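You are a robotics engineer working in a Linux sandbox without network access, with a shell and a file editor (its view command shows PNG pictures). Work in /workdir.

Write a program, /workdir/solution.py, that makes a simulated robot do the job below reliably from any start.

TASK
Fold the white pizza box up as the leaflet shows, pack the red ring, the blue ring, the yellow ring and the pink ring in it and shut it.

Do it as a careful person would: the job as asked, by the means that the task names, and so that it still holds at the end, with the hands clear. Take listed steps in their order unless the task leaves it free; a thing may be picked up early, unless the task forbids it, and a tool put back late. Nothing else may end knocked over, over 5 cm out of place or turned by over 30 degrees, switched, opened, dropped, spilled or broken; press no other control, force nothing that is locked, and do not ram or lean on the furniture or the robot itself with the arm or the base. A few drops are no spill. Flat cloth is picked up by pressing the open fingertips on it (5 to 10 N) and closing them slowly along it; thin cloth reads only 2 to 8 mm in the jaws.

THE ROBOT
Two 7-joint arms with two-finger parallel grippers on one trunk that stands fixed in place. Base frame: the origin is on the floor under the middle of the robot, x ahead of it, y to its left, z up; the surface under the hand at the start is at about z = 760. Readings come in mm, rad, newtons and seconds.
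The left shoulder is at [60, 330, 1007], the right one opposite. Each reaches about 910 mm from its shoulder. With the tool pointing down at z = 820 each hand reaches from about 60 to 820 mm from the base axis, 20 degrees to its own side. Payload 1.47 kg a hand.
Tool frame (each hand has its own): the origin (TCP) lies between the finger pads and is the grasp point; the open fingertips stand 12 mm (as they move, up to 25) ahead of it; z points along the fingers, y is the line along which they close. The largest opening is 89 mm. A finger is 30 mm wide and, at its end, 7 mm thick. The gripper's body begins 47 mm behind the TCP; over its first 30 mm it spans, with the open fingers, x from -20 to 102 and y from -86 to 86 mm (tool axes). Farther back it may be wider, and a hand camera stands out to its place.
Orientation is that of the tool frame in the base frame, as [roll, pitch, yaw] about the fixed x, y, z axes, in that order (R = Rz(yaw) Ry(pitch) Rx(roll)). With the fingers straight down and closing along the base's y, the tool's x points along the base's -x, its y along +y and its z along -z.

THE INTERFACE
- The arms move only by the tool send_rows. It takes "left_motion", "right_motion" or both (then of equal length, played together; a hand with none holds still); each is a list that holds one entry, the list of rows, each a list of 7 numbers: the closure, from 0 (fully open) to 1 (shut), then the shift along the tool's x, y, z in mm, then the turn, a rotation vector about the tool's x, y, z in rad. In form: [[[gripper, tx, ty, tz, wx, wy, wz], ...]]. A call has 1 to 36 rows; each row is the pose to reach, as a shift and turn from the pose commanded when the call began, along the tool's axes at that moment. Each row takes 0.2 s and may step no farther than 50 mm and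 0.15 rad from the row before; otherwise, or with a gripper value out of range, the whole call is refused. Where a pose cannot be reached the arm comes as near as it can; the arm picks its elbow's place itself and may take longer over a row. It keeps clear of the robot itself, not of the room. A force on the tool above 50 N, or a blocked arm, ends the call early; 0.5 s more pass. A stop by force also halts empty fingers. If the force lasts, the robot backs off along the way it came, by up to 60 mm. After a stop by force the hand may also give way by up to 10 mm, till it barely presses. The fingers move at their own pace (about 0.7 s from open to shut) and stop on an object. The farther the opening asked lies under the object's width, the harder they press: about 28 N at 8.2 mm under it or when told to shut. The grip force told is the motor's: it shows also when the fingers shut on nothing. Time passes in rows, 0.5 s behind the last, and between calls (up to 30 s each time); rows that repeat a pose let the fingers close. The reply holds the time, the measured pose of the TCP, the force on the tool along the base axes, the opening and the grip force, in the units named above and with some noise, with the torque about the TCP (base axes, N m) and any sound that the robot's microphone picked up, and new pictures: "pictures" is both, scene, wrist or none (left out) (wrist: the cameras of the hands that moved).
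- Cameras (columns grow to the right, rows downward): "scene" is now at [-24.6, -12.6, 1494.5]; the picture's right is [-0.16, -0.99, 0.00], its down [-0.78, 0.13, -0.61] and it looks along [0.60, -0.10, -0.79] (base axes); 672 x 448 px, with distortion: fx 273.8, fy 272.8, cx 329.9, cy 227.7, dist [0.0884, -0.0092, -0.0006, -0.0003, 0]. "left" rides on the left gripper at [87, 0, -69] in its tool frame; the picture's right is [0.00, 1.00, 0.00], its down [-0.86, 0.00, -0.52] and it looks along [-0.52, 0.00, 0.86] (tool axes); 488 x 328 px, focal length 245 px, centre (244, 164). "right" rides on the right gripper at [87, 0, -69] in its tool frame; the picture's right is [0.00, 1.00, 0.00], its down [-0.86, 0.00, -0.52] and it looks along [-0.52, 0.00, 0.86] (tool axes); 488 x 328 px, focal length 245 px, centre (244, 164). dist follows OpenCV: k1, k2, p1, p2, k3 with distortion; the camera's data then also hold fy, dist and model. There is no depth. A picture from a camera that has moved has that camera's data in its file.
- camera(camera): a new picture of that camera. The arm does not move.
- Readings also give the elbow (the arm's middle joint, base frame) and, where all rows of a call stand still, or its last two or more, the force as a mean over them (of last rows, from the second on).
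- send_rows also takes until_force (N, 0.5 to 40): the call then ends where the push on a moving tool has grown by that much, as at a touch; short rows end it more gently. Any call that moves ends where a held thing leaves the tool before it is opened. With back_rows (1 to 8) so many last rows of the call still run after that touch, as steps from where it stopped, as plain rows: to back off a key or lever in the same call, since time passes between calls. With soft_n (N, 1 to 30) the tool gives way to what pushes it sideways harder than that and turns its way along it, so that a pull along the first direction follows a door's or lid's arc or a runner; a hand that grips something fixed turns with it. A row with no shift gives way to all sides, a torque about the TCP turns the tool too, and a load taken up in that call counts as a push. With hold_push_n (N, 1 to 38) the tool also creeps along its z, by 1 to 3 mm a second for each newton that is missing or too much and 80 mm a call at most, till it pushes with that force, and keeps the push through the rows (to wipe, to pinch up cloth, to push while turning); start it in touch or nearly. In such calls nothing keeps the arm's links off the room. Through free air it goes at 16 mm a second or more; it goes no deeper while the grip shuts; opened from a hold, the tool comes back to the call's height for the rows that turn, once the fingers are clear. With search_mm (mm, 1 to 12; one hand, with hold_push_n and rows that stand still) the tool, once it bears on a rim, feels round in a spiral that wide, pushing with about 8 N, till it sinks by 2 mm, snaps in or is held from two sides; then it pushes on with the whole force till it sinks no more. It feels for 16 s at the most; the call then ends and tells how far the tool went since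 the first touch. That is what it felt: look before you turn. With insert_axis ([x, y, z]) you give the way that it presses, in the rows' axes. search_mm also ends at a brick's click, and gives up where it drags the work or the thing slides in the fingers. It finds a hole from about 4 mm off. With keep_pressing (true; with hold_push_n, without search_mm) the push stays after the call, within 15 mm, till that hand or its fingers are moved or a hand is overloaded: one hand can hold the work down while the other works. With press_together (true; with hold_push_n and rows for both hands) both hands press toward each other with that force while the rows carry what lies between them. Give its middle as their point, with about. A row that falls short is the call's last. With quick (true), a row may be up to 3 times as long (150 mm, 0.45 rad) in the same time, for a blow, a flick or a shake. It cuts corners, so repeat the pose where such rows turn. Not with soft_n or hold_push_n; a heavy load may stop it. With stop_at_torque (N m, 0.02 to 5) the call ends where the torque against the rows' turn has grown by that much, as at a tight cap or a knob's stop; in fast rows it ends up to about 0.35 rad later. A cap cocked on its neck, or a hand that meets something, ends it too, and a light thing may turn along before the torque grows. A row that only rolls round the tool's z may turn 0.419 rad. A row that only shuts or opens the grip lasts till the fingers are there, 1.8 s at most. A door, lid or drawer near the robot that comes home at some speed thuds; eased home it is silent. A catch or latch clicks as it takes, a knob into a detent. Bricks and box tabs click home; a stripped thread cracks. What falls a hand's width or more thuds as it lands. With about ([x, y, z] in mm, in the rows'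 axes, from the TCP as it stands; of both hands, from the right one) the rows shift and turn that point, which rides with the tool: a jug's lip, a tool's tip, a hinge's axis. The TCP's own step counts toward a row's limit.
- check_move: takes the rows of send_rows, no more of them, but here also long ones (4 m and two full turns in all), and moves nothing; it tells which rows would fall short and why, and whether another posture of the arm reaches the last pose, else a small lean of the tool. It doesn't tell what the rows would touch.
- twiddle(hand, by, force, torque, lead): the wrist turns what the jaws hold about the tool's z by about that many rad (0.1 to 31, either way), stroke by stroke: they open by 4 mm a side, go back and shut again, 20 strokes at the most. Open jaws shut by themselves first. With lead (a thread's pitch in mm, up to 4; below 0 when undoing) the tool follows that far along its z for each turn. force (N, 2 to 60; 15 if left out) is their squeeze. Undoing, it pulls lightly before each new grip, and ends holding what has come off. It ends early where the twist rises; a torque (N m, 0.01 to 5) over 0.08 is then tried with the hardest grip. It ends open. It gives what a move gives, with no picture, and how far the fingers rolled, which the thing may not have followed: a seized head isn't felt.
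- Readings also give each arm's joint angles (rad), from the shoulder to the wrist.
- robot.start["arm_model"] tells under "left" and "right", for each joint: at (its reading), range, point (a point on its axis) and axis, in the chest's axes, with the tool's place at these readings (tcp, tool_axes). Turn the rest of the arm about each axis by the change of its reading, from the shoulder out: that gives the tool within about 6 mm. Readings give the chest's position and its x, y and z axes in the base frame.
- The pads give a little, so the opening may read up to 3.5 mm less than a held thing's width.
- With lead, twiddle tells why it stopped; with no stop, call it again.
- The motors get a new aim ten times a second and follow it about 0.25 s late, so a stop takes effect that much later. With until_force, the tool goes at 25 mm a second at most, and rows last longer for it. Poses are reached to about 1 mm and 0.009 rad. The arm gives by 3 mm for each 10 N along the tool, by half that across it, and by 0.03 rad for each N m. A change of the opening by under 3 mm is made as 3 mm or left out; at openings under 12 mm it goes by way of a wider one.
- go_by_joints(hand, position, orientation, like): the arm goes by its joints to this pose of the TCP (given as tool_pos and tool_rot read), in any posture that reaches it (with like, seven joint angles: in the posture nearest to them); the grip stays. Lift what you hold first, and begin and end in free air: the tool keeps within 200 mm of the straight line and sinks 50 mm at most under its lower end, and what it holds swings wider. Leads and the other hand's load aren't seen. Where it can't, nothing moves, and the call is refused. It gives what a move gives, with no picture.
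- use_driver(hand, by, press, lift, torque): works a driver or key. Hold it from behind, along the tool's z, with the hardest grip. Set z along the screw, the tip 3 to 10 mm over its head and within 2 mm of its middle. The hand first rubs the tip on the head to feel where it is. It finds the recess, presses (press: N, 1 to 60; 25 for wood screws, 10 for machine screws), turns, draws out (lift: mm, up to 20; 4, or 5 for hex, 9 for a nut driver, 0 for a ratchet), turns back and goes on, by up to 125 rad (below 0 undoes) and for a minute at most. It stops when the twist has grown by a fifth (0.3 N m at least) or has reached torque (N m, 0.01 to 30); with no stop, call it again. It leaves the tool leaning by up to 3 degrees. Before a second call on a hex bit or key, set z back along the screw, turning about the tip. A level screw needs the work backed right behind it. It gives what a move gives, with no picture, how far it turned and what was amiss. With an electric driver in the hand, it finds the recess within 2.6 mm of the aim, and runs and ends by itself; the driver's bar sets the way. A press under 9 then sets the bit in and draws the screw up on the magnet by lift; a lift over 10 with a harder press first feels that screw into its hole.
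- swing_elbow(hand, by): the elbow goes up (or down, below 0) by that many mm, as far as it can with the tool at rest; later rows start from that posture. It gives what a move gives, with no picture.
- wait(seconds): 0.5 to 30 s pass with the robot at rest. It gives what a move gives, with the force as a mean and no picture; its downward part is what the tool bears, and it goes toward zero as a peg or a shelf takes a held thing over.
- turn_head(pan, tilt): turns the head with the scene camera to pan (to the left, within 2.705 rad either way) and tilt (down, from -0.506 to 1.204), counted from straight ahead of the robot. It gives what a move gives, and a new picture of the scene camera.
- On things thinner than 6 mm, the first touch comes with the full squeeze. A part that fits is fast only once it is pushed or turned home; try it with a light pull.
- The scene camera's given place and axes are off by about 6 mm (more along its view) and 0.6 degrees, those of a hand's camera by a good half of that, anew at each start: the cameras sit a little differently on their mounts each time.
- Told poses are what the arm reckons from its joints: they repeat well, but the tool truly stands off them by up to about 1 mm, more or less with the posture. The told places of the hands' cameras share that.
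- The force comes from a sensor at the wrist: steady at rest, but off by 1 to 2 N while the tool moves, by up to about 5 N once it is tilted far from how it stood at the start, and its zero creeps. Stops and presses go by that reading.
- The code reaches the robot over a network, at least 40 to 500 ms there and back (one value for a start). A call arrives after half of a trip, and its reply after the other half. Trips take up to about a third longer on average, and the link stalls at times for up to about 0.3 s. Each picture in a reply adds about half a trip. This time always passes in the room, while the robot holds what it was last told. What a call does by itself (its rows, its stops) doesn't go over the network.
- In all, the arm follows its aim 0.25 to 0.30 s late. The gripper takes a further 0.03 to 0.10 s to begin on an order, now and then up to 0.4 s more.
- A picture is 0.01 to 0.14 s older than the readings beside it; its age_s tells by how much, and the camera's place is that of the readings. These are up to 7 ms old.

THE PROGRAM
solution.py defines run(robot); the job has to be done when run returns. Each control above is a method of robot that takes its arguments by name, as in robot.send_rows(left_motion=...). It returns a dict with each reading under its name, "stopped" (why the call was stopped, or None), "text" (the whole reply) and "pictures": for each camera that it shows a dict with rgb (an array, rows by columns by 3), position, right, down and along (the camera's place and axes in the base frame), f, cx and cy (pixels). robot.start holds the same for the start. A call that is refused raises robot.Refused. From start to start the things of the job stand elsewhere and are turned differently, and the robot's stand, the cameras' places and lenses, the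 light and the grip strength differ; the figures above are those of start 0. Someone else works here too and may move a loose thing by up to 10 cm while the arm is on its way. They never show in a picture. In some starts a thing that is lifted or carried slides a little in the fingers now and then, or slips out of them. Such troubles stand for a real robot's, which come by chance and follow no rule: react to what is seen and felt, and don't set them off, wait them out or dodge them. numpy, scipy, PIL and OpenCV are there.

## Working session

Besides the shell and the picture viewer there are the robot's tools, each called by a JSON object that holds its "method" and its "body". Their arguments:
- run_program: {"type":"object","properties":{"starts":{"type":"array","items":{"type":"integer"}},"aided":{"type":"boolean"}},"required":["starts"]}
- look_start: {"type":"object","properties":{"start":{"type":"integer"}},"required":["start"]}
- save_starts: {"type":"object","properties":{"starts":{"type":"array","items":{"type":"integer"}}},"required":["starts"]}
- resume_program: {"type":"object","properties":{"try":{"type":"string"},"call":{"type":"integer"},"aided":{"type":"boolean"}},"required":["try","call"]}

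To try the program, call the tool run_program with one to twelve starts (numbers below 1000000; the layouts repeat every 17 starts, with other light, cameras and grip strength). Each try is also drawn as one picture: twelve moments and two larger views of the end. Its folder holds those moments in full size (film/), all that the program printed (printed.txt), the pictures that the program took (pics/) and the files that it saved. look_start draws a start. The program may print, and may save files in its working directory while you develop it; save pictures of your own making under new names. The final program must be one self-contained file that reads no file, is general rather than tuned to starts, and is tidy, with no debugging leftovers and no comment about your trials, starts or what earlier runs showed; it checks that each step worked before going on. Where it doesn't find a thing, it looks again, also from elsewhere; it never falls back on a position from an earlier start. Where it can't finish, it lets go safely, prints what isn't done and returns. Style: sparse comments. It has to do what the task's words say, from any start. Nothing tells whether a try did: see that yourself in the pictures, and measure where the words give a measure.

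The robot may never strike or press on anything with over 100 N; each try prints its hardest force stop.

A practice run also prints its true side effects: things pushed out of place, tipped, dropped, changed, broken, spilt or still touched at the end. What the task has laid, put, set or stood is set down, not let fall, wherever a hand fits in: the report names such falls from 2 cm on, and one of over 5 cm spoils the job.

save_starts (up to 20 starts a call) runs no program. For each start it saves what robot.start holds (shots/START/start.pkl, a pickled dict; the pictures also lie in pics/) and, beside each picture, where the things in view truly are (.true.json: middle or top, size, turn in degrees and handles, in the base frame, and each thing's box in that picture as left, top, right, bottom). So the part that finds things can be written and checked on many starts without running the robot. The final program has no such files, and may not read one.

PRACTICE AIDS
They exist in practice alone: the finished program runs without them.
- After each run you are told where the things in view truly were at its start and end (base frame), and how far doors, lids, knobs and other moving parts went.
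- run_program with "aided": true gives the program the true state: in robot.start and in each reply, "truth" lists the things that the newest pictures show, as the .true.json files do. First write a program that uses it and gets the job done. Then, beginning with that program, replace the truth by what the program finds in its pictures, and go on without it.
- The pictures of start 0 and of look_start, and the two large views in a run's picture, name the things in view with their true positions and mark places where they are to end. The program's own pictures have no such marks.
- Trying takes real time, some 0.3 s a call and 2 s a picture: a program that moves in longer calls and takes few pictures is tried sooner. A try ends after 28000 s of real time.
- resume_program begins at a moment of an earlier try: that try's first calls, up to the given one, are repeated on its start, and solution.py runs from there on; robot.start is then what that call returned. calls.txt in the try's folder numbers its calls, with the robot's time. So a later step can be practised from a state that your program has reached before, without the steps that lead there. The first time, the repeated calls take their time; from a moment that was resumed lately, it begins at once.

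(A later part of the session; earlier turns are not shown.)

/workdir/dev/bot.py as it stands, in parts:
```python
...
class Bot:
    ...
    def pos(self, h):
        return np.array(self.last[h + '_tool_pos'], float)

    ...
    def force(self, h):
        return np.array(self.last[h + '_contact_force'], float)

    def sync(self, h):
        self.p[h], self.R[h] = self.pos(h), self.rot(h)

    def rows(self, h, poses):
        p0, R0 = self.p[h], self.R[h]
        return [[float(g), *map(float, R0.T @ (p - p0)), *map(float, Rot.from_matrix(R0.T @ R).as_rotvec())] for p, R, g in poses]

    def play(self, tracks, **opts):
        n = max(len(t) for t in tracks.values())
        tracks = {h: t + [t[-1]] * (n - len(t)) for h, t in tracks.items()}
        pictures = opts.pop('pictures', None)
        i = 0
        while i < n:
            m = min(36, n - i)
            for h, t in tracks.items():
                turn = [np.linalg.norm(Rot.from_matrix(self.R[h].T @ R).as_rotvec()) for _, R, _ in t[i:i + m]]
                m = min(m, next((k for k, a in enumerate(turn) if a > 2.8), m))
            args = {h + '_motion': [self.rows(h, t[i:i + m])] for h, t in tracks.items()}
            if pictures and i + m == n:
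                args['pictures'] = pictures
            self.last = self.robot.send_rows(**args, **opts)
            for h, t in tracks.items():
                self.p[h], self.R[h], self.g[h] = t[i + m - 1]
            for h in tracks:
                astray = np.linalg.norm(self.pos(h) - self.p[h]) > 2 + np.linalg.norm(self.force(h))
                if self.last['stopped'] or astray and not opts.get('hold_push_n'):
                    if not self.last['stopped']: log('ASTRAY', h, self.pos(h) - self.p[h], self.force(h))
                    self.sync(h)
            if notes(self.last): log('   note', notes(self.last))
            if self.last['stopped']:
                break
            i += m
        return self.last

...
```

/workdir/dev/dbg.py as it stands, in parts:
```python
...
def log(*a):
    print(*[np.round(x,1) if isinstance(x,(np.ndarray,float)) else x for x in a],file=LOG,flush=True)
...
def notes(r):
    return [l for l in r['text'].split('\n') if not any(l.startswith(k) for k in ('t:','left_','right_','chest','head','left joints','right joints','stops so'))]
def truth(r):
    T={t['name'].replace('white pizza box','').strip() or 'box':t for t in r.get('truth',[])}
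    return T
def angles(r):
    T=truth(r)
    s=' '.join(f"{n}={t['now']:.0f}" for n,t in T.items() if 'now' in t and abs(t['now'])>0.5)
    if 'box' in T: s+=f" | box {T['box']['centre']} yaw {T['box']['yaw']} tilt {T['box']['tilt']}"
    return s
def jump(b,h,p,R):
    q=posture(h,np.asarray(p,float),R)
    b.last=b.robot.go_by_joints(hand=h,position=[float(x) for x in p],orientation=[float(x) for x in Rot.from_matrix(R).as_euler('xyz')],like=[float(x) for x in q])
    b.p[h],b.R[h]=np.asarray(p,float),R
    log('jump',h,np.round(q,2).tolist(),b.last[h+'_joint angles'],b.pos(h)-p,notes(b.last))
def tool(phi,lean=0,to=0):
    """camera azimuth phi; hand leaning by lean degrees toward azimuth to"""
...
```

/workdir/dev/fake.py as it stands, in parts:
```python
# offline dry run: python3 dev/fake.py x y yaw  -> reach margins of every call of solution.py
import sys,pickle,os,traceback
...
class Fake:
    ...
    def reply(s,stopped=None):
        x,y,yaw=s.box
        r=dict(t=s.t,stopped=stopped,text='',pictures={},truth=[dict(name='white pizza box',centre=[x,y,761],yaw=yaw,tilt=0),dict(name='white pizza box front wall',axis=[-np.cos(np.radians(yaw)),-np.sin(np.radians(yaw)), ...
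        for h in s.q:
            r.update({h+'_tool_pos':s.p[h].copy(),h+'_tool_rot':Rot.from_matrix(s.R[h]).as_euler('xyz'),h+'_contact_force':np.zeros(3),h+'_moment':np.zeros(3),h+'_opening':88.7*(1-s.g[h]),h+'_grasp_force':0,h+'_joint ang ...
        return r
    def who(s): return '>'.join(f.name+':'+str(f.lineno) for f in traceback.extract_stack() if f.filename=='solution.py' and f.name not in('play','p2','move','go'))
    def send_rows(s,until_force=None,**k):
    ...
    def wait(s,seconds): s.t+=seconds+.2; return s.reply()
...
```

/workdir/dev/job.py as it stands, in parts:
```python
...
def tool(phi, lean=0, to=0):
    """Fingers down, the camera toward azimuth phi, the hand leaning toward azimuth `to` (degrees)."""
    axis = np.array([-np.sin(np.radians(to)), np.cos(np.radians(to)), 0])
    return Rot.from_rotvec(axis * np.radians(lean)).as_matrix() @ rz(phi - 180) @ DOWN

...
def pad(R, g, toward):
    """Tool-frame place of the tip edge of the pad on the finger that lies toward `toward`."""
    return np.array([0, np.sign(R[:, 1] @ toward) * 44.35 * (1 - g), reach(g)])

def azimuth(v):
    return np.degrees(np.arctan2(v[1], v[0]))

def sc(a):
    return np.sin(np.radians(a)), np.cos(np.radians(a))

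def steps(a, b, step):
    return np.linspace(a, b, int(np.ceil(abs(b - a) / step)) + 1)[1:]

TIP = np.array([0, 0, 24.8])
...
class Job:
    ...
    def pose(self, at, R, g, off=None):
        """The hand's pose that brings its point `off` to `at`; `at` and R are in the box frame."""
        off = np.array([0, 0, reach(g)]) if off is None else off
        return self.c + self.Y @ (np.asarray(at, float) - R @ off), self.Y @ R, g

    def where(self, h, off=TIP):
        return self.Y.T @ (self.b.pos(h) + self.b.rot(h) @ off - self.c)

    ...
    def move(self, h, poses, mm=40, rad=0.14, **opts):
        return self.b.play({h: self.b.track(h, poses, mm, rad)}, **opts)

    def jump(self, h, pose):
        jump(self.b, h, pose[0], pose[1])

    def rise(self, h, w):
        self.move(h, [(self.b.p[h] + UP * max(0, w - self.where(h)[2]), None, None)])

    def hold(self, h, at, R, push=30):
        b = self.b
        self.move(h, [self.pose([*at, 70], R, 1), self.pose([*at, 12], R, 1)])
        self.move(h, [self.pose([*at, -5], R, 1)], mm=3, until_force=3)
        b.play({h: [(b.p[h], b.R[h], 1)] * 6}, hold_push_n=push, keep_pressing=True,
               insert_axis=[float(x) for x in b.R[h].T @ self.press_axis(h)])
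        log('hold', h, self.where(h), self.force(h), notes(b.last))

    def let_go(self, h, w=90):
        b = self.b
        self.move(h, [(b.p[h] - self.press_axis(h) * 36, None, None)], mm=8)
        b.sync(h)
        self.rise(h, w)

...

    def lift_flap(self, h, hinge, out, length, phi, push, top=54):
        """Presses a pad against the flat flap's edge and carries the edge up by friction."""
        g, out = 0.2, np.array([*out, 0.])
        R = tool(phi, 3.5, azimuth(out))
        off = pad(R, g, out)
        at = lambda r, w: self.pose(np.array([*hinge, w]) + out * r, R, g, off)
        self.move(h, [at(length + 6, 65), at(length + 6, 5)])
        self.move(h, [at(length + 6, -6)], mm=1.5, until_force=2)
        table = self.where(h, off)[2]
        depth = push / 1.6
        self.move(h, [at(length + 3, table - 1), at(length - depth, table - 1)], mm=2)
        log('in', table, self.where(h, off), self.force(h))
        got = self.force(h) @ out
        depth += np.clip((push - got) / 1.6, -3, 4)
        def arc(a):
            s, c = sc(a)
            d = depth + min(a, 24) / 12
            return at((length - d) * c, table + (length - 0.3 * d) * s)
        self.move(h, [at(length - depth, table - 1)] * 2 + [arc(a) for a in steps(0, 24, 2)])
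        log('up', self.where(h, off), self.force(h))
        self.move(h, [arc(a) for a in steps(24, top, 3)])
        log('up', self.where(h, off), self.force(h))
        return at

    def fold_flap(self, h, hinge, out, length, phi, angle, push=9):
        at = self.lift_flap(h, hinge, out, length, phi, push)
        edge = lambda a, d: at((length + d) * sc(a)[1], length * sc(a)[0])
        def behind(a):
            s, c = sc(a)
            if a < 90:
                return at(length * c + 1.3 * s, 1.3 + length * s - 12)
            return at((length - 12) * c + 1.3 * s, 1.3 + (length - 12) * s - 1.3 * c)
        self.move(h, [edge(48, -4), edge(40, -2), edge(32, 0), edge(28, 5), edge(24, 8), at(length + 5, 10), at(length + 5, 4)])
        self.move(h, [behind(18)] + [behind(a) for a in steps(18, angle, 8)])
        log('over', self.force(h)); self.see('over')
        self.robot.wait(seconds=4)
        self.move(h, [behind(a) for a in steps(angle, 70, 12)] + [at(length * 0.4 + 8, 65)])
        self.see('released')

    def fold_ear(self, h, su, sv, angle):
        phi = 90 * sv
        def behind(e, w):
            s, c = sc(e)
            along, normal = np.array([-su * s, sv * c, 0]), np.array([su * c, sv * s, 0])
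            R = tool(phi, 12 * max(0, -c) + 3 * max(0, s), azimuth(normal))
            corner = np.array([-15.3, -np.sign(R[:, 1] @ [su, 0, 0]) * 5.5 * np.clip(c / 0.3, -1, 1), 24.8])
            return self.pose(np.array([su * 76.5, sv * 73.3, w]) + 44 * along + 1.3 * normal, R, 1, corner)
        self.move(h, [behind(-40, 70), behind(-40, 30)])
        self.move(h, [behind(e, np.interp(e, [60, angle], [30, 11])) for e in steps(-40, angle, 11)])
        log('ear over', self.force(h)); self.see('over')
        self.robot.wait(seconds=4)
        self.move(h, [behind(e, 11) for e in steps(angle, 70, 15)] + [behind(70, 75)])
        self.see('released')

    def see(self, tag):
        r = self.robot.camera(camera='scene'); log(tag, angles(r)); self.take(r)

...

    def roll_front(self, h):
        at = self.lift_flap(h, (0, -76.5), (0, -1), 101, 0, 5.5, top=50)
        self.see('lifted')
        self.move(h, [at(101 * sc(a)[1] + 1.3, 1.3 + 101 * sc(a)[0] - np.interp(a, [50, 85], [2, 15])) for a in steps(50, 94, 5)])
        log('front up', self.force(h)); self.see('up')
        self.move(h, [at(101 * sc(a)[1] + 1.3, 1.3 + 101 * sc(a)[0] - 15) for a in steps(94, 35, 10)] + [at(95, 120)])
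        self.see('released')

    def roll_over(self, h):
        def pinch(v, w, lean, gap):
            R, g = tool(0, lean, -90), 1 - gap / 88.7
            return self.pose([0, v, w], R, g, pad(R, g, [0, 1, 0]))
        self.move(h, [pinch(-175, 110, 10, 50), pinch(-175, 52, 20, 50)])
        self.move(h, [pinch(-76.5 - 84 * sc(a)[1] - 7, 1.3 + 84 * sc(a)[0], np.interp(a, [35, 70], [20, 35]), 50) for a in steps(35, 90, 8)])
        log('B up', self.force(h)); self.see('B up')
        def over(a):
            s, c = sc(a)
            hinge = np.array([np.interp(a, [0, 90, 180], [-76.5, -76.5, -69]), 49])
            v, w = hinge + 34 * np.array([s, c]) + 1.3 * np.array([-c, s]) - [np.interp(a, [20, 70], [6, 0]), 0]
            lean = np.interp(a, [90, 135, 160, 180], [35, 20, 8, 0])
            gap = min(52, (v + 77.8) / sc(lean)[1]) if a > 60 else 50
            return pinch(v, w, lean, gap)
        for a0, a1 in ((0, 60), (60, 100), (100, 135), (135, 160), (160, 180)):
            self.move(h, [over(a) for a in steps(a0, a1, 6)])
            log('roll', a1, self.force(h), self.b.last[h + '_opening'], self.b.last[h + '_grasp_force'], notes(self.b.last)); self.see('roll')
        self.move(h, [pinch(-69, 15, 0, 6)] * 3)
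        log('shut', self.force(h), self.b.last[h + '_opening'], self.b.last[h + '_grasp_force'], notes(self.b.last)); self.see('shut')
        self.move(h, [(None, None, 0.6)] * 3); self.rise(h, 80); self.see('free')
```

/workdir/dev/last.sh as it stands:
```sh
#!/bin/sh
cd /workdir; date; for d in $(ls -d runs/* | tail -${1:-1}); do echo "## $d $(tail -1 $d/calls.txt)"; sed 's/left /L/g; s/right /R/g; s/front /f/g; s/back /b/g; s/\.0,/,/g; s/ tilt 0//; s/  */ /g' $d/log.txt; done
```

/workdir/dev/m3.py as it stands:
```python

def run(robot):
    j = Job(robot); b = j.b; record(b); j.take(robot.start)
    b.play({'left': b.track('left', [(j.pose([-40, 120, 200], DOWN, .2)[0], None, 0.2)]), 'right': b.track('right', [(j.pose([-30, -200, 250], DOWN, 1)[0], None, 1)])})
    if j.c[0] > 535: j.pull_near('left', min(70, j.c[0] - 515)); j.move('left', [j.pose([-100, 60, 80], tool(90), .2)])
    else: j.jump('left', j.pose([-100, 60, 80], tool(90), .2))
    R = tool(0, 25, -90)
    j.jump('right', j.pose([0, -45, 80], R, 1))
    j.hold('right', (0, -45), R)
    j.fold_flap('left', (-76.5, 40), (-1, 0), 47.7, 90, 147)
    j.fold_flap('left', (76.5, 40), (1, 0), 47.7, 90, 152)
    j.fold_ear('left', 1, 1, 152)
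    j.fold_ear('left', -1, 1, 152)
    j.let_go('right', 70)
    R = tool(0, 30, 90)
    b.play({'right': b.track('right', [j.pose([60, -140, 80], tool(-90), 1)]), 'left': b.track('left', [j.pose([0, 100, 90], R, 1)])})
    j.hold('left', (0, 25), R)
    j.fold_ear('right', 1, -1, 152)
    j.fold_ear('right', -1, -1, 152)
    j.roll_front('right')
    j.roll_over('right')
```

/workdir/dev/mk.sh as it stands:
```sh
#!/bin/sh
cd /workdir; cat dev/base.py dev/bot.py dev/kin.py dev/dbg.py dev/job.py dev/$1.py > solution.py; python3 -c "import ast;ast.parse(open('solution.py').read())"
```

```bash
cd /workdir
python3 - <<'E'
s=open('dev/bot.py').read()
a=s.index("            for h in tracks:\n                astray"); e=s.index("            i += m")
s=s[:a]+'''            if [x for x in notes(self.last) if 'as much as was asked' not in x]: log('   note', notes(self.last))
            if self.last['stopped']:
                for h in tracks:
                    self.sync(h)
                break
            for h in tracks:
                if self.astray(h) and not opts.get('hold_push_n'):
                    self.last = {**self.last, **self.robot.wait(seconds=0.5), 'pictures': self.last.get('pictures')}
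                    if self.astray(h):
                        log('ASTRAY', h, self.pos(h) - self.p[h], self.force(h))
                        self.sync(h)
'''+s[e:]
s=s.replace("    def rows(self","""    def astray(self, h):
        return np.linalg.norm(self.pos(h) - self.p[h]) > 2.5 + np.linalg.norm(self.force(h))

    def rows(self""")
open('dev/bot.py','w').write(s)
s=open('dev/job.py').read()
a=s.index("    def lift_flap"); e=s.index("    def fold_ear")
s=s[:a]+'''    def lift_flap(self, h, hinge, out, length, phi, push, first=27, bow=0):
        """Presses a pad against the flat flap's edge and carries the edge up by friction.

        The first stroke only creases the flap, so that the next finds its edge well up on the pad."""
        g, out = 0.2, np.array([*out, 0.])
        R = tool(phi, 3.5, azimuth(out))
        off = pad(R, g, out)
        at = lambda r, w: self.pose(np.array([*hinge, w]) + out * r, R, g, off)
        self.move(h, [at(length + 6, 65), at(length + 6, 5)])
        self.move(h, [at(length + 6, -6)], mm=1.5, until_force=2)
        table = self.where(h, off)[2]
        depth, sink, creased = push / 1.6, 1.5, False
        def arc(a):
            s, c = sc(a)
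            d = (depth + 2 * min(a / 24, 1)) * np.interp(a, [50, 80], [1, 0])
            r = length - bow * min(a / 24, 1)
            below = np.interp(a, [50, 85], [0.15 * length, 12]) if creased else 0
            if a > 90:
                return at((r - 12) * c + 1.3 * s, 1.3 + (r - 12) * s - 1.3 * c)
            return at((r - d) * c + 1.3 * s, table - sink * d / (depth + 2) + max(0, (r - 0.3 * d) * s - below))
        for _ in range(5):
            self.move(h, [at(length + 4, table - 0.5), arc(0)], mm=3)
            log('in', table, self.where(h, off), self.force(h))
            if not creased:
                depth += np.clip((push - self.force(h) @ out) / 1.6, -3, 4)
                sink += np.clip((3.5 - self.force(h)[2]) / 2, -1, 2.5)
            self.move(h, [arc(0)] * 2 + [arc(a) for a in steps(0, first, 3.5)])
            log('up', depth, sink, self.where(h, off), self.force(h))
            held = self.force(h) @ out > 2
            if held and creased:
                return at, arc
            creased = creased or held
            top = length * sc(first)[0]
            self.move(h, [at(length * sc(first)[1] - 2, 0.8 * top), at(length, 0.5 * top), at(length + 6, 0.4 * top), at(length + 6, table + 1)], mm=6)
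            self.see('pass')
        raise RuntimeError('flap')

    def fold_flap(self, h, hinge, out, length, phi, angle, push=9):
        at, arc = self.lift_flap(h, hinge, out, length, phi, push)
        self.move(h, [arc(a) for a in [*steps(27, 60, 5), *steps(60, angle, 8)]])
        log('over', self.force(h))
        self.robot.wait(seconds=4)
        self.move(h, [arc(a) for a in steps(angle, 70, 12)] + [at(length * 0.4 + 8, 65)])
        self.see('released')

'''+s[e:]
s=s.replace("        log('ear over', self.force(h)); self.see('over')\n","")
a=s.index("    def roll_front"); e=s.index("    def roll_over")
s=s[:a]+'''    def roll_front(self, h):
        at, arc = self.lift_flap(h, (0, -76.5), (0, -1), 101, 0, 7, first=33, bow=2)
        self.see('lifted')
        self.move(h, [arc(a) for a in steps(33, 90, 5)])
        log('front up', self.force(h)); self.see('up')
        self.move(h, [at(101 * sc(a)[1] + 1.3, 1.3 + 101 * sc(a)[0] - 15) for a in steps(90, 35, 10)] + [at(95, 120)])
        self.see('released')

'''+s[e:]
s=s.replace("; self.see('B up')","").replace("log('hold', h, self.where(h), self.force(h), notes(b.last))","log('hold', self.where(h), self.force(h))")
open('dev/job.py','w').write(s)
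s=open('dev/dbg.py').read()
a=s.index("def angles"); e=s.index("def jump")
s=s[:a]+'''SEEN={}
def angles(r):
    T=truth(r); s=''
    for n,t in sorted(T.items()):
        if 'now' in t and abs(t['now']-SEEN.get(n,0))>1.5: s+=f"{n}={t['now']:.0f} "; SEEN[n]=t['now']
    if 'box' in T:
        k=f"| {T['box']['centre']} {T['box']['yaw']} tilt {T['box']['tilt']}"
        if k!=SEEN.get('box'): s+=k; SEEN['box']=k
    return s
'''+s[e:]
s=s.replace("    log('jump',h,np.round(q,2).tolist(),b.last[h+'_joint angles'],b.pos(h)-p,notes(b.last))\n","    if notes(b.last): log('jump',h,notes(b.last))\n")
open('dev/dbg.py','w').write(s)
s=open('dev/fake.py').read()
s=s.replace("h+'_contact_force':np.zeros(3)","h+'_contact_force':s.F(h)").replace("    def who(s)","""    def F(s,h):
        for f,_ in traceback.walk_stack(None):
            if f.f_code.co_name=='lift_flap' and 'out' in f.f_locals: return 8*np.array(f.f_locals['out'])+[0,0,3]
        return np.zeros(3)
    def who(s)""")
open('dev/fake.py','w').write(s)
E
dev/mk.sh m3; python3 dev/fake.py 530 0 5
```

```text
== [530.0, 0.0, 5.0]
1 right run:406 [   1.86    0.19    0.   -357.33] [ 0.55 -0.01 -0.28  1.86 -0.    1.29 -2.87]
time 168 calls 59
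```

{"method": "run_program", "body": {"starts": [1,2], "aided": true}}

```text
start 1: the program ran to its end; ended at 199 s after 97 calls; force stops 0; side effects: ring box is still touched; picture: runs/019_start1/film.png
truly, at the start (base frame, mm): white pizza box middle [599.0, 0.0, 761.0], turned 3.0 degrees; red ring middle [683.0, -318.0, 780.0], turned 140.0 degrees; white pizza box inside top [599.0, 2.0, 763.0], turned 3.0 degrees; blue ring middle [618.0, -263.0, 780.0], turned 140.0 degrees; yellow ring middle [628.0, -383.0, 780.0], turned 140.0 degrees; pink ring middle [563.0, -328.0, 780.0], turned 140.0 degrees; napkin ring board middle [623.0, -323.0, 766.0], turned 140.0 degrees; white pizza box left side middle [498.0, -5.0, 761.0], turned to 0.0 degrees (shut 90.0, open 0.0); white pizza box left back ear middle [493.0, 95.0, 761.0], turned to 0.0 degrees (shut 90.0, open 0.0); white pizza box left front ear middle [504.0, -108.0, 761.0], turned to -0.0 degrees (shut 90.0, open 0.0); white pizza box inner wall middle [607.0, -155.0, 761.0], turned to -0.0 degrees (shut 90.0, open 0.0); white pizza box back wall middle [594.0, 101.0, 761.0], turned to -0.0 degrees (shut 90.0, open 0.0); white pizza box front wall middle [604.0, -101.0, 761.0], turned to -0.0 degrees (shut 90.0, open 0.0); white pizza box wall top middle [605.0, -128.0, 761.0], turned to -0.0 degrees (shut 90.0, open 0.0); white pizza box left lid wing middle [498.0, 194.0, 761.0], turned to 0.0 degrees (shut 90.0, open 0.0); white pizza box lid middle [589.0, 196.0, 761.0], turned to -0.0 degrees (shut 90.0, open 0.0)
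truly, at the end (base frame, mm): white pizza box middle [527.0, -4.0, 761.0], turned 4.0 degrees; red ring middle [683.0, -318.0, 780.0], turned 140.0 degrees; white pizza box inside top [526.0, -3.0, 763.0], turned 4.0 degrees; blue ring middle [618.0, -263.0, 780.0], turned 140.0 degrees; yellow ring middle [628.0, -383.0, 780.0], turned 140.0 degrees; pink ring middle [563.0, -328.0, 780.0], turned 140.0 degrees; white pizza box inner wall middle [532.0, -91.0, 818.0], turned to 67.3 degrees (shut 90.0, open 0.0); white pizza box left back ear middle [468.0, 67.0, 790.0], turned to 86.4 degrees (shut 90.0, open 0.0); white pizza box right back ear middle [576.0, 74.0, 790.0], turned to 86.8 degrees (shut 90.0, open 0.0); white pizza box back wall middle [520.0, 96.0, 761.0], turned to 0.2 degrees (shut 90.0, open 0.0); white pizza box wall top middle [533.0, -111.0, 803.0], turned to 29.3 degrees (shut 90.0, open 0.0); white pizza box front wall middle [532.0, -96.0, 781.0], turned to 51.8 degrees (shut 90.0, open 0.0); white pizza box left side middle [446.0, -9.0, 785.0], turned to 79.8 degrees (shut 90.0, open 0.0); white pizza box right side middle [607.0, 1.0, 785.0], turned to 79.4 degrees (shut 90.0, open 0.0); white pizza box left front ear middle [479.0, -83.0, 790.0], turned to 85.9 degrees (shut 90.0, open 0.0); white pizza box right front ear middle [583.0, -76.0, 790.0], turned to 86.0 degrees (shut 90.0, open 0.0)
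truly, parts that move: white pizza box left side turns from 90 (shut) to 0 (open) degrees: 0 at the start, 0 to 138.1 on the way, 79.8 at the end; white pizza box left back ear turns from 90 (shut) to 0 (open) degrees: 0 at the start, -7.4 to 150.2 on the way, 86.4 at the end; white pizza box left front ear turns from 90 (shut) to 0 (open) degrees: -0 at the start, -7.4 to 149.5 on the way, 85.9 at the end; white pizza box inner wall turns from 90 (shut) to 0 (open) degrees: -0 at the start, -1.6 to 121.2 on the way, 67.3 at the end; white pizza box back wall turns from 90 (shut) to 0 (open) degrees: -0 at the start, -0 to 0.2 on the way, 0.2 at the end; white pizza box front wall turns from 90 (shut) to 0 (open) degrees: -0 at the start, -0 to 92.5 on the way, 51.8 at the end; white pizza box wall top turns from 90 (shut) to 0 (open) degrees: -0 at the start, -0 to 57.2 on the way, 29.3 at the end; white pizza box left lid wing turns from 90 (shut) to 0 (open) degrees: 0 at the start, 0 to 0 on the way, 0 at the end

start 2: the program ran to its end; ended at 200 s after 87 calls; force stops 0; side effects: ring box is still touched; picture: runs/019_start2/film.png
truly, at the start (base frame, mm): white pizza box middle [496.0, 101.0, 761.0], turned -4.0 degrees; red ring middle [596.0, -242.0, 780.0], turned 81.0 degrees; white pizza box inside top [496.0, 103.0, 763.0], turned -4.0 degrees; blue ring middle [610.0, -159.0, 780.0], turned 81.0 degrees; yellow ring middle [512.0, -229.0, 780.0], turned 81.0 degrees; pink ring middle [526.0, -145.0, 780.0], turned 81.0 degrees; white pizza box left side middle [395.0, 108.0, 761.0], turned to 0.0 degrees (shut 90.0, open 0.0); white pizza box left front ear middle [389.0, 5.0, 761.0], turned to -0.0 degrees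 (shut 90.0, open 0.0); white pizza box left back ear middle [402.0, 208.0, 761.0], turned to 0.0 degrees (shut 90.0, open 0.0); white pizza box front wall middle [489.0, 1.0, 761.0], turned to -0.0 degrees (shut 90.0, open 0.0); white pizza box back wall middle [502.0, 202.0, 761.0], turned to -0.0 degrees (shut 90.0, open 0.0); white pizza box wall top middle [487.0, -27.0, 761.0], turned to -0.0 degrees (shut 90.0, open 0.0); white pizza box inner wall middle [485.0, -54.0, 761.0], turned to -0.0 degrees (shut 90.0, open 0.0); white pizza box left lid wing middle [419.0, 306.0, 761.0], turned to 0.0 degrees (shut 90.0, open 0.0); white pizza box right side middle [596.0, 95.0, 761.0], turned to 0.0 degrees (shut 90.0, open 0.0); white pizza box lid middle [508.0, 297.0, 761.0], turned to -0.0 degrees (shut 90.0, open 0.0)
truly, at the end (base frame, mm): white pizza box middle [494.0, 102.0, 761.0], turned -3.0 degrees; red ring middle [596.0, -242.0, 780.0], turned 81.0 degrees; white pizza box inside top [494.0, 104.0, 763.0], turned -3.0 degrees; blue ring middle [610.0, -159.0, 780.0], turned 81.0 degrees; yellow ring middle [512.0, -229.0, 780.0], turned 81.0 degrees; pink ring middle [526.0, -145.0, 780.0], turned 81.0 degrees; white pizza box inner wall middle [489.0, 15.0, 818.0], turned to 67.9 degrees (shut 90.0, open 0.0); white pizza box left back ear middle [445.0, 180.0, 790.0], turned to 87.6 degrees (shut 90.0, open 0.0); white pizza box right back ear middle [553.0, 174.0, 790.0], turned to 86.8 degrees (shut 90.0, open 0.0); white pizza box back wall middle [500.0, 203.0, 761.0], turned to 0.2 degrees (shut 90.0, open 0.0); white pizza box wall top middle [488.0, -4.0, 803.0], turned to 28.8 degrees (shut 90.0, open 0.0); white pizza box front wall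 middle [489.0, 11.0, 780.0], turned to 51.5 degrees (shut 90.0, open 0.0); white pizza box left front ear middle [438.0, 31.0, 790.0], turned to 86.8 degrees (shut 90.0, open 0.0); white pizza box right front ear middle [542.0, 25.0, 790.0], turned to 87.1 degrees (shut 90.0, open 0.0); white pizza box left side middle [414.0, 107.0, 785.0], turned to 80.1 degrees (shut 90.0, open 0.0); white pizza box right side middle [575.0, 98.0, 785.0], turned to 80.0 degrees (shut 90.0, open 0.0)
truly, parts that move: white pizza box left side turns from 90 (shut) to 0 (open) degrees: 0 at the start, 0 to 137.9 on the way, 80.1 at the end; white pizza box left front ear turns from 90 (shut) to 0 (open) degrees: -0 at the start, -7.1 to 149.6 on the way, 86.8 at the end; white pizza box left back ear turns from 90 (shut) to 0 (open) degrees: 0 at the start, -7.1 to 150.3 on the way, 87.6 at the end; white pizza box front wall turns from 90 (shut) to 0 (open) degrees: -0 at the start, -0 to 91.7 on the way, 51.5 at the end; white pizza box back wall turns from 90 (shut) to 0 (open) degrees: -0 at the start, -0 to 0.2 on the way, 0.2 at the end; white pizza box wall top turns from 90 (shut) to 0 (open) degrees: -0 at the start, -0 to 58.7 on the way, 28.8 at the end; white pizza box inner wall turns from 90 (shut) to 0 (open) degrees: -0 at the start, -0 to 121 on the way, 67.9 at the end; white pizza box left lid wing turns from 90 (shut) to 0 (open) degrees: 0 at the start, 0 to 0 on the way, 0 at the end
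```

```bash
cd /workdir; dev/last.sh 2
```

```text
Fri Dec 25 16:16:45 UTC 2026
## runs/019_start1 97 198.6 s camera
pull 0.3 [1. 0.1 0.7]
pulled | [528, -5, 762.0] 3.0
hold [ 0.1 -44.7 3.2] [ 3.8 4.4 29.4]
in 0.5 [-122.4 39.4 -0.3] [-7.7 0.6 3.9]
up 6.4 1.3 [-118.8 39.6 17.1] [-9.9 -0.7 -0.9]
pass Lside=5 | [528, -5, 761.0] 3.0
in 0.5 [-122.2 39.2 -0.1] [-8.2 0.7 3.7]
up 6.4 1.3 [-119.3 39.9 9.6] [-12. 0.8 -0.9]
over [-3.7 1.4 7. ]
released Lside=79 | [529, -6, 761.0] 2.0
in 0.7 [123.1 40.3 1.9] [ 7.9 -1. -0.6]
up 6.3 3.6 [117. 41.2 19.1] [ 8.9 -0.5 -0.9]
pass Rside=6 | [528, -6, 761.0] 3.0
in 0.7 [122.3 39.7 0.7] [ 7.7 -0.8 0. ]
up 6.3 3.6 [118. 40.4 13.2] [11.1 -1.2 -0.4]
over [2.9 1.7 7.1]
released Rside=79 | [527, -6, 761.0] 3.0
released Rbear=87 Rside=74 
released Lbear=86 
ASTRAY R[-10.4 -6.4 -24.2] [ 0.5 0.6 -0.9]
hold [ 0.4 24.4 3.7] [ 2.6 -3.7 29.7]
released Rfear=86 Rside=78 
released Lfear=86 
in 0.4 [ 0.1 -176.3 -0.1] [-1.2 -3.7 3.2]
up 6.4 1.6 [ 0.4 -153.1 50.9] [ 0.2 0.4 -0.4]
pass inner wall=-2 wall top=3 | [527, -5, 761.0] 3.0
in 0.4 [ 0.6 -176.4 -0.3] [-1.3 -8.1 3.1]
up 5.7 1.8 [ 0.4 -156.5 51.7] [-0.1 -4.7 1.1]
pass inner wall=0 wall top=7 | [526, -5, 761.0] 3.0
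in 0.4 [ 0.2 -175.5 -0.2] [-0.1 -6.6 2.5]
up 5.7 1.8 [ 0. -156.5 37.3] [ 0.1 -5.3 2.1]
lifted fwall=2 inner wall=14 wall top=38 
fup [ 0.5 -1.2 1. ]
up fwall=67 inner wall=9 
released fwall=31 inner wall=1 wall top=20 
B up [ 0.8 -0.8 -0.5]
roll 60 [-1. -2.7 4.8] 50.4 0.9 []
roll fwall=92 inner wall=15 Lfear=99 Rfear=99 wall top=39 
roll 100 [-5. -2.7 16.6] 44.3 6.2 []
roll inner wall=54 Lfear=105 Rfear=105 Rside=81 wall top=35 
roll 135 [-13.8 -2.6 36.3] 44.3 21.3 []
roll inner wall=75 Lfear=102 Lside=81 Rfear=102 wall top=23 | [527, -5, 761.0] 4.0
 note ['stopped in row 5 (Rhand): the held thing Lthe tool; the commanded pose is now the measured one']
roll 160 [ 1.4 -2.3 -0.4] 22.5 3.7 ['stopped in row 5 (Rhand): the held thing Lthe tool; the commanded pose is now the measured one']
roll fwall=89 inner wall=109 Lfear=90 Lside=87 Rfear=90 Rside=87 wall top=48 | [527, -4, 761.0] 4.0
roll 180 [-1.2 -3.6 2.5] 11.5 8.1 []
roll inner wall=121 wall top=54 
shut [-2.9 -5. 3.4] 10.1 10.3 []
shut wall top=57 
free fwall=52 inner wall=67 Lfear=86 Lside=80 Rfear=86 Rside=79 wall top=29 
## runs/019_start2 87 199.4 s camera
hold [ 0.5 -45.1 3.1] [ 3.1 3.7 29. ]
in 0.1 [-123.3 39.7 -0.5] [-8. -0.6 5.1]
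up 6.3 0.7 [-119.3 40.2 16.4] [-9.2 -1.7 -1.2]
pass Lside=5 | [496, 101, 761.0] -4.0
in 0.1 [-122.2 40.1 -0.3] [-7.5 -1.3 3. ]
up 6.3 0.7 [-119.7 40.6 10. ] [-10.6 -1.3 -0.7]
over [-4.1 -0.6 6.8]
released Lside=80 | [497, 101, 761.0] -5.0
in 0.3 [122.8 39.5 2. ] [ 8.6 -0.9 -0.6]
up 5.9 3.6 [117.3 40.1 19.3] [ 9. -0.7 -0.4]
pass Rside=7 | [495, 101, 761.0] -4.0
in 0.3 [123.5 39.3 1.1] [ 7.7 -0.3 0.4]
up 5.9 3.6 [118.7 39.9 13.6] [10.8 -0.7 0.3]
over [3.3 0.2 6.7]
released Rside=80 | [494, 101, 761.0] -4.0
released Rbear=87 
released Lbear=88 
ASTRAY R[-10.2 -8. -25.3] [ 0. 0.2 -0.2]
hold [ 0.4 24.6 3.3] [ 1.6 -4.3 31.3]
released Rfear=87 
released Lfear=87 
in -0.0 [ -0.1 -176.1 -0.7] [-2.1 -5.7 4.3]
up 5.2 1.1 [ 0.1 -157.5 51. ] [-0.8 -5.5 1.7]
pass wall top=3 | [494, 102, 761.0] -3.0
in -0.0 [ 0.5 -176.3 -0.6] [-2.2 -6.8 3.6]
up 5.2 1.1 [ 0.6 -158.3 36.6] [-0.9 -6.4 3. ]
lifted inner wall=17 wall top=34 
fup [ 0.6 -1.6 1.4]
up fwall=63 inner wall=13 wall top=40 
released fwall=30 inner wall=5 wall top=20 
B up [-0.3 -1. 0.4]
roll 60 [-0.4 -1.5 4.4] 50.8 1.4 []
roll fwall=92 inner wall=17 Lfear=98 Rfear=98 wall top=40 
roll 100 [-4.7 -4.6 13.6] 43.6 5.0 []
roll inner wall=69 Lfear=95 Rfear=95 wall top=28 
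roll 135 [-8.9 -8. 25.7] 36.0 13.9 []
roll inner wall=96 Lfear=92 Lside=82 Rfear=92 Rside=82 wall top=25 
roll 160 [-1.7 -2.4 19.4] 26.8 23.4 []
roll fwall=89 inner wall=108 Lfear=89 Lside=85 Rfear=89 Rside=85 wall top=34 
roll 180 [ 1.2 0.1 12.2] 18.8 21.2 []
roll inner wall=116 Lside=87 Rside=87 wall top=46 
shut [ 1.8 -3.9 8.5] 9.2 14.3 []
shut fwall=91 inner wall=121 wall top=59 
free fwall=52 inner wall=68 Lfear=87 Lside=80 Rfear=87 Rside=80 wall top=29 
```

```bash
cd /workdir
python3 - <<'E'
s=open('dev/job.py').read()
s=s.replace("""        log('over', self.force(h))
        self.robot.wait(seconds=4)""","""        log('over', self.force(h)); self.see('over')
        self.robot.wait(seconds=8)""")
a=s.index("    def roll_over")
s=s[:a]+'''    def roll_over(self, h):
        def pinch(v, w, lean, gap):
            R, g = tool(0, lean, -90), 1 - gap / 88.7
            return self.pose([0, v, w], R, g, pad(R, g, [0, 1, 0]))
        def st(tag):
            log(tag, self.where(h), self.force(h), self.b.last[h + '_opening'], self.b.last[h + '_grasp_force']); self.see('  ')
        self.move(h, [pinch(-180, 110, 10, 50), pinch(-180, 48, 15, 50)])
        self.move(h, [pinch(-76.5 - 80 * sc(a)[1] - 7, 1.3 + 80 * sc(a)[0], np.interp(a, [35, 70], [15, 35]), 50) for a in steps(35, 90, 8)])
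        def over(a):
            s, c = sc(a)
            hinge = [np.interp(a, [0, 45, 90, 135, 180], k) for k in ([-76.5, -73.6, -71.5, -70.5, -69.5], [56.8, 56.2, 55, 53.5, 52])]
            v, w = hinge + np.interp(a, [90, 180], [26, 32]) * np.array([s, c]) + 1.3 * np.array([-c, s]) - [np.interp(a, [20, 70], [6, 0]), 0]
            lean = np.interp(a, [90, 135, 160, 180], [35, 20, 8, 0])
            gap = min(52, (v + 77.8) / sc(lean)[1]) if a > 60 else 50
            return pinch(v, w, lean, gap)
        for a0, a1 in ((0, 60), (60, 100), (100, 135), (135, 160), (160, 180)):
            self.move(h, [over(a) for a in steps(a0, a1, 6)])
            st(f'roll {a1}')
        self.move(h, [pinch(-69.3, 20, 0, 7)] * 3); st('shut')
        for w in (14, 8, 2):
            self.move(h, [pinch(-69.3, w, 0, 7)], mm=2); st('drag')
'''
open('dev/job.py','w').write(s)
s=open('dev/m3.py').read()
s=s.replace("90, 147)","90, 157)").replace("90, 152)","90, 162)")
open('dev/m3.py','w').write(s)
E
dev/mk.sh m3; python3 dev/fake.py 530 0 5
```

```text
== [530.0, 0.0, 5.0]
1 right run:407 [   1.86    0.19    0.   -357.33] [ 0.55 -0.01 -0.28  1.86 -0.    1.29 -2.87]
time 178 calls 60
```

{"method": "run_program", "body": {"starts": [2], "aided": true}}

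```text
start 2: the program ran to its end; ended at 210 s after 92 calls; force stops 0; side effects: ring box is still touched; ring box front is still touched; ring box inner is still touched; picture: runs/020_start2/film.png
truly, at the start (base frame, mm): white pizza box middle [496.0, 101.0, 761.0], turned -4.0 degrees; red ring middle [596.0, -242.0, 780.0], turned 81.0 degrees; white pizza box inside top [496.0, 103.0, 763.0], turned -4.0 degrees; blue ring middle [610.0, -159.0, 780.0], turned 81.0 degrees; yellow ring middle [512.0, -229.0, 780.0], turned 81.0 degrees; pink ring middle [526.0, -145.0, 780.0], turned 81.0 degrees; white pizza box left side middle [395.0, 108.0, 761.0], turned to 0.0 degrees (shut 90.0, open 0.0); white pizza box left front ear middle [389.0, 5.0, 761.0], turned to -0.0 degrees (shut 90.0, open 0.0); white pizza box left back ear middle [402.0, 208.0, 761.0], turned to 0.0 degrees (shut 90.0, open 0.0); white pizza box front wall middle [489.0, 1.0, 761.0], turned to -0.0 degrees (shut 90.0, open 0.0); white pizza box back wall middle [502.0, 202.0, 761.0], turned to -0.0 degrees (shut 90.0, open 0.0); white pizza box wall top middle [487.0, -27.0, 761.0], turned to -0.0 degrees (shut 90.0, open 0.0); white pizza box inner wall middle [485.0, -54.0, 761.0], turned to -0.0 degrees (shut 90.0, open 0.0); white pizza box left lid wing middle [419.0, 306.0, 761.0], turned to 0.0 degrees (shut 90.0, open 0.0); white pizza box right side middle [596.0, 95.0, 761.0], turned to 0.0 degrees (shut 90.0, open 0.0); white pizza box lid middle [508.0, 297.0, 761.0], turned to -0.0 degrees (shut 90.0, open 0.0)
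truly, at the end (base frame, mm): white pizza box middle [495.0, 102.0, 761.0], turned -4.0 degrees; red ring middle [596.0, -242.0, 780.0], turned 81.0 degrees; white pizza box inside top [495.0, 103.0, 763.0], turned -4.0 degrees; blue ring middle [610.0, -159.0, 780.0], turned 81.0 degrees; yellow ring middle [512.0, -229.0, 780.0], turned 81.0 degrees; pink ring middle [526.0, -145.0, 780.0], turned 81.0 degrees; white pizza box inner wall middle [490.0, 31.0, 788.0], turned to 111.0 degrees (shut 90.0, open 0.0); white pizza box front wall middle [490.0, 25.0, 786.0], turned to 90.1 degrees (shut 90.0, open 0.0); white pizza box wall top middle [490.0, 29.0, 811.0], turned to 69.0 degrees (shut 90.0, open 0.0); white pizza box right front ear middle [538.0, 25.0, 786.0], turned to 89.7 degrees (shut 90.0, open 0.0); white pizza box left front ear middle [442.0, 31.0, 786.0], turned to 89.7 degrees (shut 90.0, open 0.0); white pizza box left back ear middle [449.0, 179.0, 786.0], turned to 87.9 degrees (shut 90.0, open 0.0); white pizza box right back ear middle [550.0, 172.0, 786.0], turned to 87.7 degrees (shut 90.0, open 0.0); white pizza box back wall middle [501.0, 202.0, 761.0], turned to 0.2 degrees (shut 90.0, open 0.0); white pizza box left side middle [418.0, 107.0, 786.0], turned to 88.3 degrees (shut 90.0, open 0.0); white pizza box right side middle [572.0, 97.0, 786.0], turned to 88.3 degrees (shut 90.0, open 0.0)
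truly, parts that move: white pizza box left side turns from 90 (shut) to 0 (open) degrees: 0 at the start, 0 to 145.2 on the way, 88.3 at the end; white pizza box left front ear turns from 90 (shut) to 0 (open) degrees: -0 at the start, -25.4 to 150.5 on the way, 89.7 at the end; white pizza box left back ear turns from 90 (shut) to 0 (open) degrees: 0 at the start, -25.3 to 150.5 on the way, 87.9 at the end; white pizza box front wall turns from 90 (shut) to 0 (open) degrees: -0 at the start, -0 to 91.2 on the way, 90.1 at the end; white pizza box back wall turns from 90 (shut) to 0 (open) degrees: -0 at the start, -0 to 0.2 on the way, 0.2 at the end; white pizza box wall top turns from 90 (shut) to 0 (open) degrees: -0 at the start, -0 to 69 on the way, 69 at the end; white pizza box inner wall turns from 90 (shut) to 0 (open) degrees: -0 at the start, -0.2 to 111.2 on the way, 111 at the end; white pizza box left lid wing turns from 90 (shut) to 0 (open) degrees: 0 at the start, 0 to 0 on the way, 0 at the end
```

```bash
cd /workdir; dev/last.sh 1
```

```text
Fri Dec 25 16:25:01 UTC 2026
## runs/020_start2 92 209.5 s camera
hold [ 0.4 -44.8 3.1] [ 3. 3.9 28.8]
in 0.2 [-123.1 39.7 -0.5] [-8.6 -1. 4.4]
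up 5.9 1.0 [-119.1 40.3 16.4] [-9.3 -1.7 -1.2]
pass Lside=5 | [496, 101, 761.0] -4.0
in 0.2 [-122. 40.2 -0.4] [-7.6 -1. 4.8]
up 5.9 1.0 [-119.4 40.6 8.9] [-10.9 -1.5 -0.6]
over [-6.1 0.3 12.5]
over Lbear=-16 Lfear=-16 Lside=142 | [497, 100, 761.0] -5.0
released Lbear=-11 Lfear=-11 Lside=86 
in 0.4 [123.4 40.4 1.8] [ 8.6 -0.6 -0.1]
up 5.9 3.3 [117.7 41.3 19.6] [ 9.7 -0.1 -0.6]
pass Rside=8 | [496, 100, 761.0] -4.0
in 0.4 [122.9 39.9 1.2] [ 7.8 -0.3 0.3]
up 5.9 3.3 [118.7 40.5 13.1] [10.6 -0.7 0. ]
over [ 4.6 1.9 10.5]
over Rbear=-11 Rfear=-11 Rside=140 | [495, 100, 761.0] -4.0
released Rbear=-8 Rfear=-8 Rside=85 
released Rbear=88 
released Lbear=88 
ASTRAY R[-10.3 -8.2 -24.9] [-0.1 0.2 0. ]
hold [ 0.5 25. 3.1] [ 2.6 -3.9 31.3]
released Rfear=88 Rside=83 
released Lfear=87 
in -0.1 [ 0.1 -176. -0.5] [-1. -5.5 2.9]
up 5.3 1.8 [ 0.4 -157.6 50.4] [-1.2 -5.6 1.5]
pass wall top=3 | [495, 101, 761.0] -4.0
in -0.1 [ 0.4 -176.4 -0.6] [-2.1 -6.9 3.8]
up 5.3 1.8 [ 1.1 -158. 35.8] [-0.9 -6.3 3.4]
lifted inner wall=17 wall top=36 
fup [ 0.7 -1.5 1.7]
up fwall=64 inner wall=13 wall top=40 
released fwall=30 inner wall=5 wall top=20 
roll 60 [ 0.1 -70.6 55.5] [ 0.3 -1. 2.7] 50.4 0.6
 fwall=91 inner wall=12 Lfear=93 Rfear=94 wall top=40 
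roll 100 [ -0.2 -60.1 45.5] [-1.1 -2.2 6. ] 38.4 1.4
 inner wall=19 Lfear=100 Rfear=99 wall top=63 
roll 135 [ 0.7 -62.9 34.9] [-1.9 -1.7 7.9] 30.0 3.0
 inner wall=61 Lfear=94 Rfear=94 Rside=86 wall top=61 
roll 160 [ 1.2 -67.4 29.1] [-0.4 -1.8 7.5] 20.4 4.1
 inner wall=87 Lfear=92 Rfear=92 wall top=66 
roll 180 [ 0.7 -72.5 24.2] [ 0.7 -1.1 5. ] 10.8 3.6
 inner wall=108 Lfear=90 Lside=88 Rfear=90 Rside=88 wall top=69 
shut [ 0.7 -72.9 23.5] [-1.3 -3.6 6.1] 9.2 10.5
 inner wall=111 
drag [ 0.7 -72.7 23.1] [-2.8 -5.6 14.4] 9.2 11.1
 
drag [ 2.1 -73. 17.6] [-2.2 -5.6 15.1] 9.2 11.7
 
drag [ 2.6 -72.9 11.5] [-1.4 -5.8 15.1] 9.2 11.5
 | [495, 102, 761.0] -4.0
```

```bash
cd /workdir; cat > dev/m4.py <<'E'

def run(robot):
    j = Job(robot); b = j.b; j.see('start'); b.g['left']=1; h='right'; b.g[h]=1-7/88.7
    def st(tag,h='right'):
        log(tag, j.where(h), j.force(h), b.last['right_opening'], b.last['right_grasp_force']); j.see('  ')
    def pin(u,w,gap,v=-72.9): return j.pose([u,v,w],tool(0),1-gap/88.7,TIP)
    j.move(h,[(None,None,1-14/88.7)]*3); b.last=robot.wait(seconds=.5); b.sync(h); st('eased')
    j.move(h,[pin(22,22,14)],mm=8); st('moved')
    j.move(h,[pin(22,22,0)]*4); st('hard')
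    for w in (16,10,5):
        j.move(h,[pin(22,w,0)],mm=2); st('drag')
        if 'click' in b.last['text']: return
    j.move(h,[pin(22,14,7)]*3); st('light')
    j.let_go('left',75)
    R=tool(90,28,150)
    j.move('left',[j.pose([-48,-20,75],R,1),j.pose([-48,-71,68],R,1)]); st('left above','left')
    for w in (54,48,42,36,30):
        j.move('left',[j.pose([-48,-71,w],R,1)],mm=2); st('press','left')
        if 'click' in b.last['text']: break
    j.rise('left',80)
    j.move(h,[(None,None,.5)]*3); st('open')
E
dev/mk.sh m4
```

```text
(no output)
```

{"method": "resume_program", "body": {"try": "020_start2", "call": 92, "aided": true}}

```text
start 2: the program ran to its end; ended at 251 s after 34 calls; force stops 0; side effects: none; picture: runs/021_start2/film.png
truly, at the start (base frame, mm): white pizza box middle [496.0, 101.0, 761.0], turned -4.0 degrees; red ring middle [596.0, -242.0, 780.0], turned 81.0 degrees; white pizza box inside top [496.0, 103.0, 763.0], turned -4.0 degrees; blue ring middle [610.0, -159.0, 780.0], turned 81.0 degrees; yellow ring middle [512.0, -229.0, 780.0], turned 81.0 degrees; pink ring middle [526.0, -145.0, 780.0], turned 81.0 degrees; white pizza box left side middle [395.0, 108.0, 761.0], turned to 0.0 degrees (shut 90.0, open 0.0); white pizza box left front ear middle [389.0, 5.0, 761.0], turned to -0.0 degrees (shut 90.0, open 0.0); white pizza box left back ear middle [402.0, 208.0, 761.0], turned to 0.0 degrees (shut 90.0, open 0.0); white pizza box front wall middle [489.0, 1.0, 761.0], turned to -0.0 degrees (shut 90.0, open 0.0); white pizza box back wall middle [502.0, 202.0, 761.0], turned to -0.0 degrees (shut 90.0, open 0.0); white pizza box wall top middle [487.0, -27.0, 761.0], turned to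 -0.0 degrees (shut 90.0, open 0.0); white pizza box inner wall middle [485.0, -54.0, 761.0], turned to -0.0 degrees (shut 90.0, open 0.0); white pizza box left lid wing middle [419.0, 306.0, 761.0], turned to 0.0 degrees (shut 90.0, open 0.0); white pizza box right side middle [596.0, 95.0, 761.0], turned to 0.0 degrees (shut 90.0, open 0.0); white pizza box lid middle [508.0, 297.0, 761.0], turned to -0.0 degrees (shut 90.0, open 0.0)
truly, at the end (base frame, mm): white pizza box middle [497.0, 99.0, 761.0], turned -3.0 degrees; red ring middle [596.0, -242.0, 780.0], turned 81.0 degrees; white pizza box inside top [497.0, 101.0, 763.0], turned -3.0 degrees; blue ring middle [610.0, -159.0, 780.0], turned 81.0 degrees; yellow ring middle [512.0, -229.0, 780.0], turned 81.0 degrees; pink ring middle [526.0, -145.0, 780.0], turned 81.0 degrees; white pizza box wall top middle [494.0, 26.0, 810.0], turned to 79.9 degrees (shut 90.0, open 0.0); white pizza box inner wall middle [494.0, 30.0, 787.0], turned to 99.1 degrees (shut 90.0, open 0.0); white pizza box front wall middle [493.0, 23.0, 786.0], turned to 89.5 degrees (shut 90.0, open 0.0); white pizza box right front ear middle [541.0, 24.0, 786.0], turned to 89.6 degrees (shut 90.0, open 0.0); white pizza box left front ear middle [446.0, 28.0, 786.0], turned to 89.6 degrees (shut 90.0, open 0.0); white pizza box left side middle [420.0, 103.0, 786.0], turned to 88.8 degrees (shut 90.0, open 0.0); white pizza box right side middle [574.0, 96.0, 786.0], turned to 88.8 degrees (shut 90.0, open 0.0); white pizza box right back ear middle [550.0, 171.0, 786.0], turned to 87.6 degrees (shut 90.0, open 0.0); white pizza box left back ear middle [450.0, 176.0, 786.0], turned to 87.8 degrees (shut 90.0, open 0.0); white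 pizza box back wall middle [502.0, 200.0, 762.0], turned to 0.1 degrees (shut 90.0, open 0.0)
truly, parts that move: white pizza box left side turns from 90 (shut) to 0 (open) degrees: 0 at the start, 0 to 145.2 on the way, 88.8 at the end; white pizza box left front ear turns from 90 (shut) to 0 (open) degrees: -0 at the start, -25.4 to 150.5 on the way, 89.6 at the end; white pizza box left back ear turns from 90 (shut) to 0 (open) degrees: 0 at the start, -25.3 to 150.5 on the way, 87.8 at the end; white pizza box front wall turns from 90 (shut) to 0 (open) degrees: -0 at the start, -0 to 91.2 on the way, 89.5 at the end; white pizza box back wall turns from 90 (shut) to 0 (open) degrees: -0 at the start, -1.5 to 0.3 on the way, 0.1 at the end; white pizza box wall top turns from 90 (shut) to 0 (open) degrees: -0 at the start, -0 to 81.4 on the way, 79.9 at the end; white pizza box inner wall turns from 90 (shut) to 0 (open) degrees: -0 at the start, -0.2 to 118.6 on the way, 99.1 at the end; white pizza box left lid wing turns from 90 (shut) to 0 (open) degrees: 0 at the start, 0 to 0 on the way, 0 at the end
```

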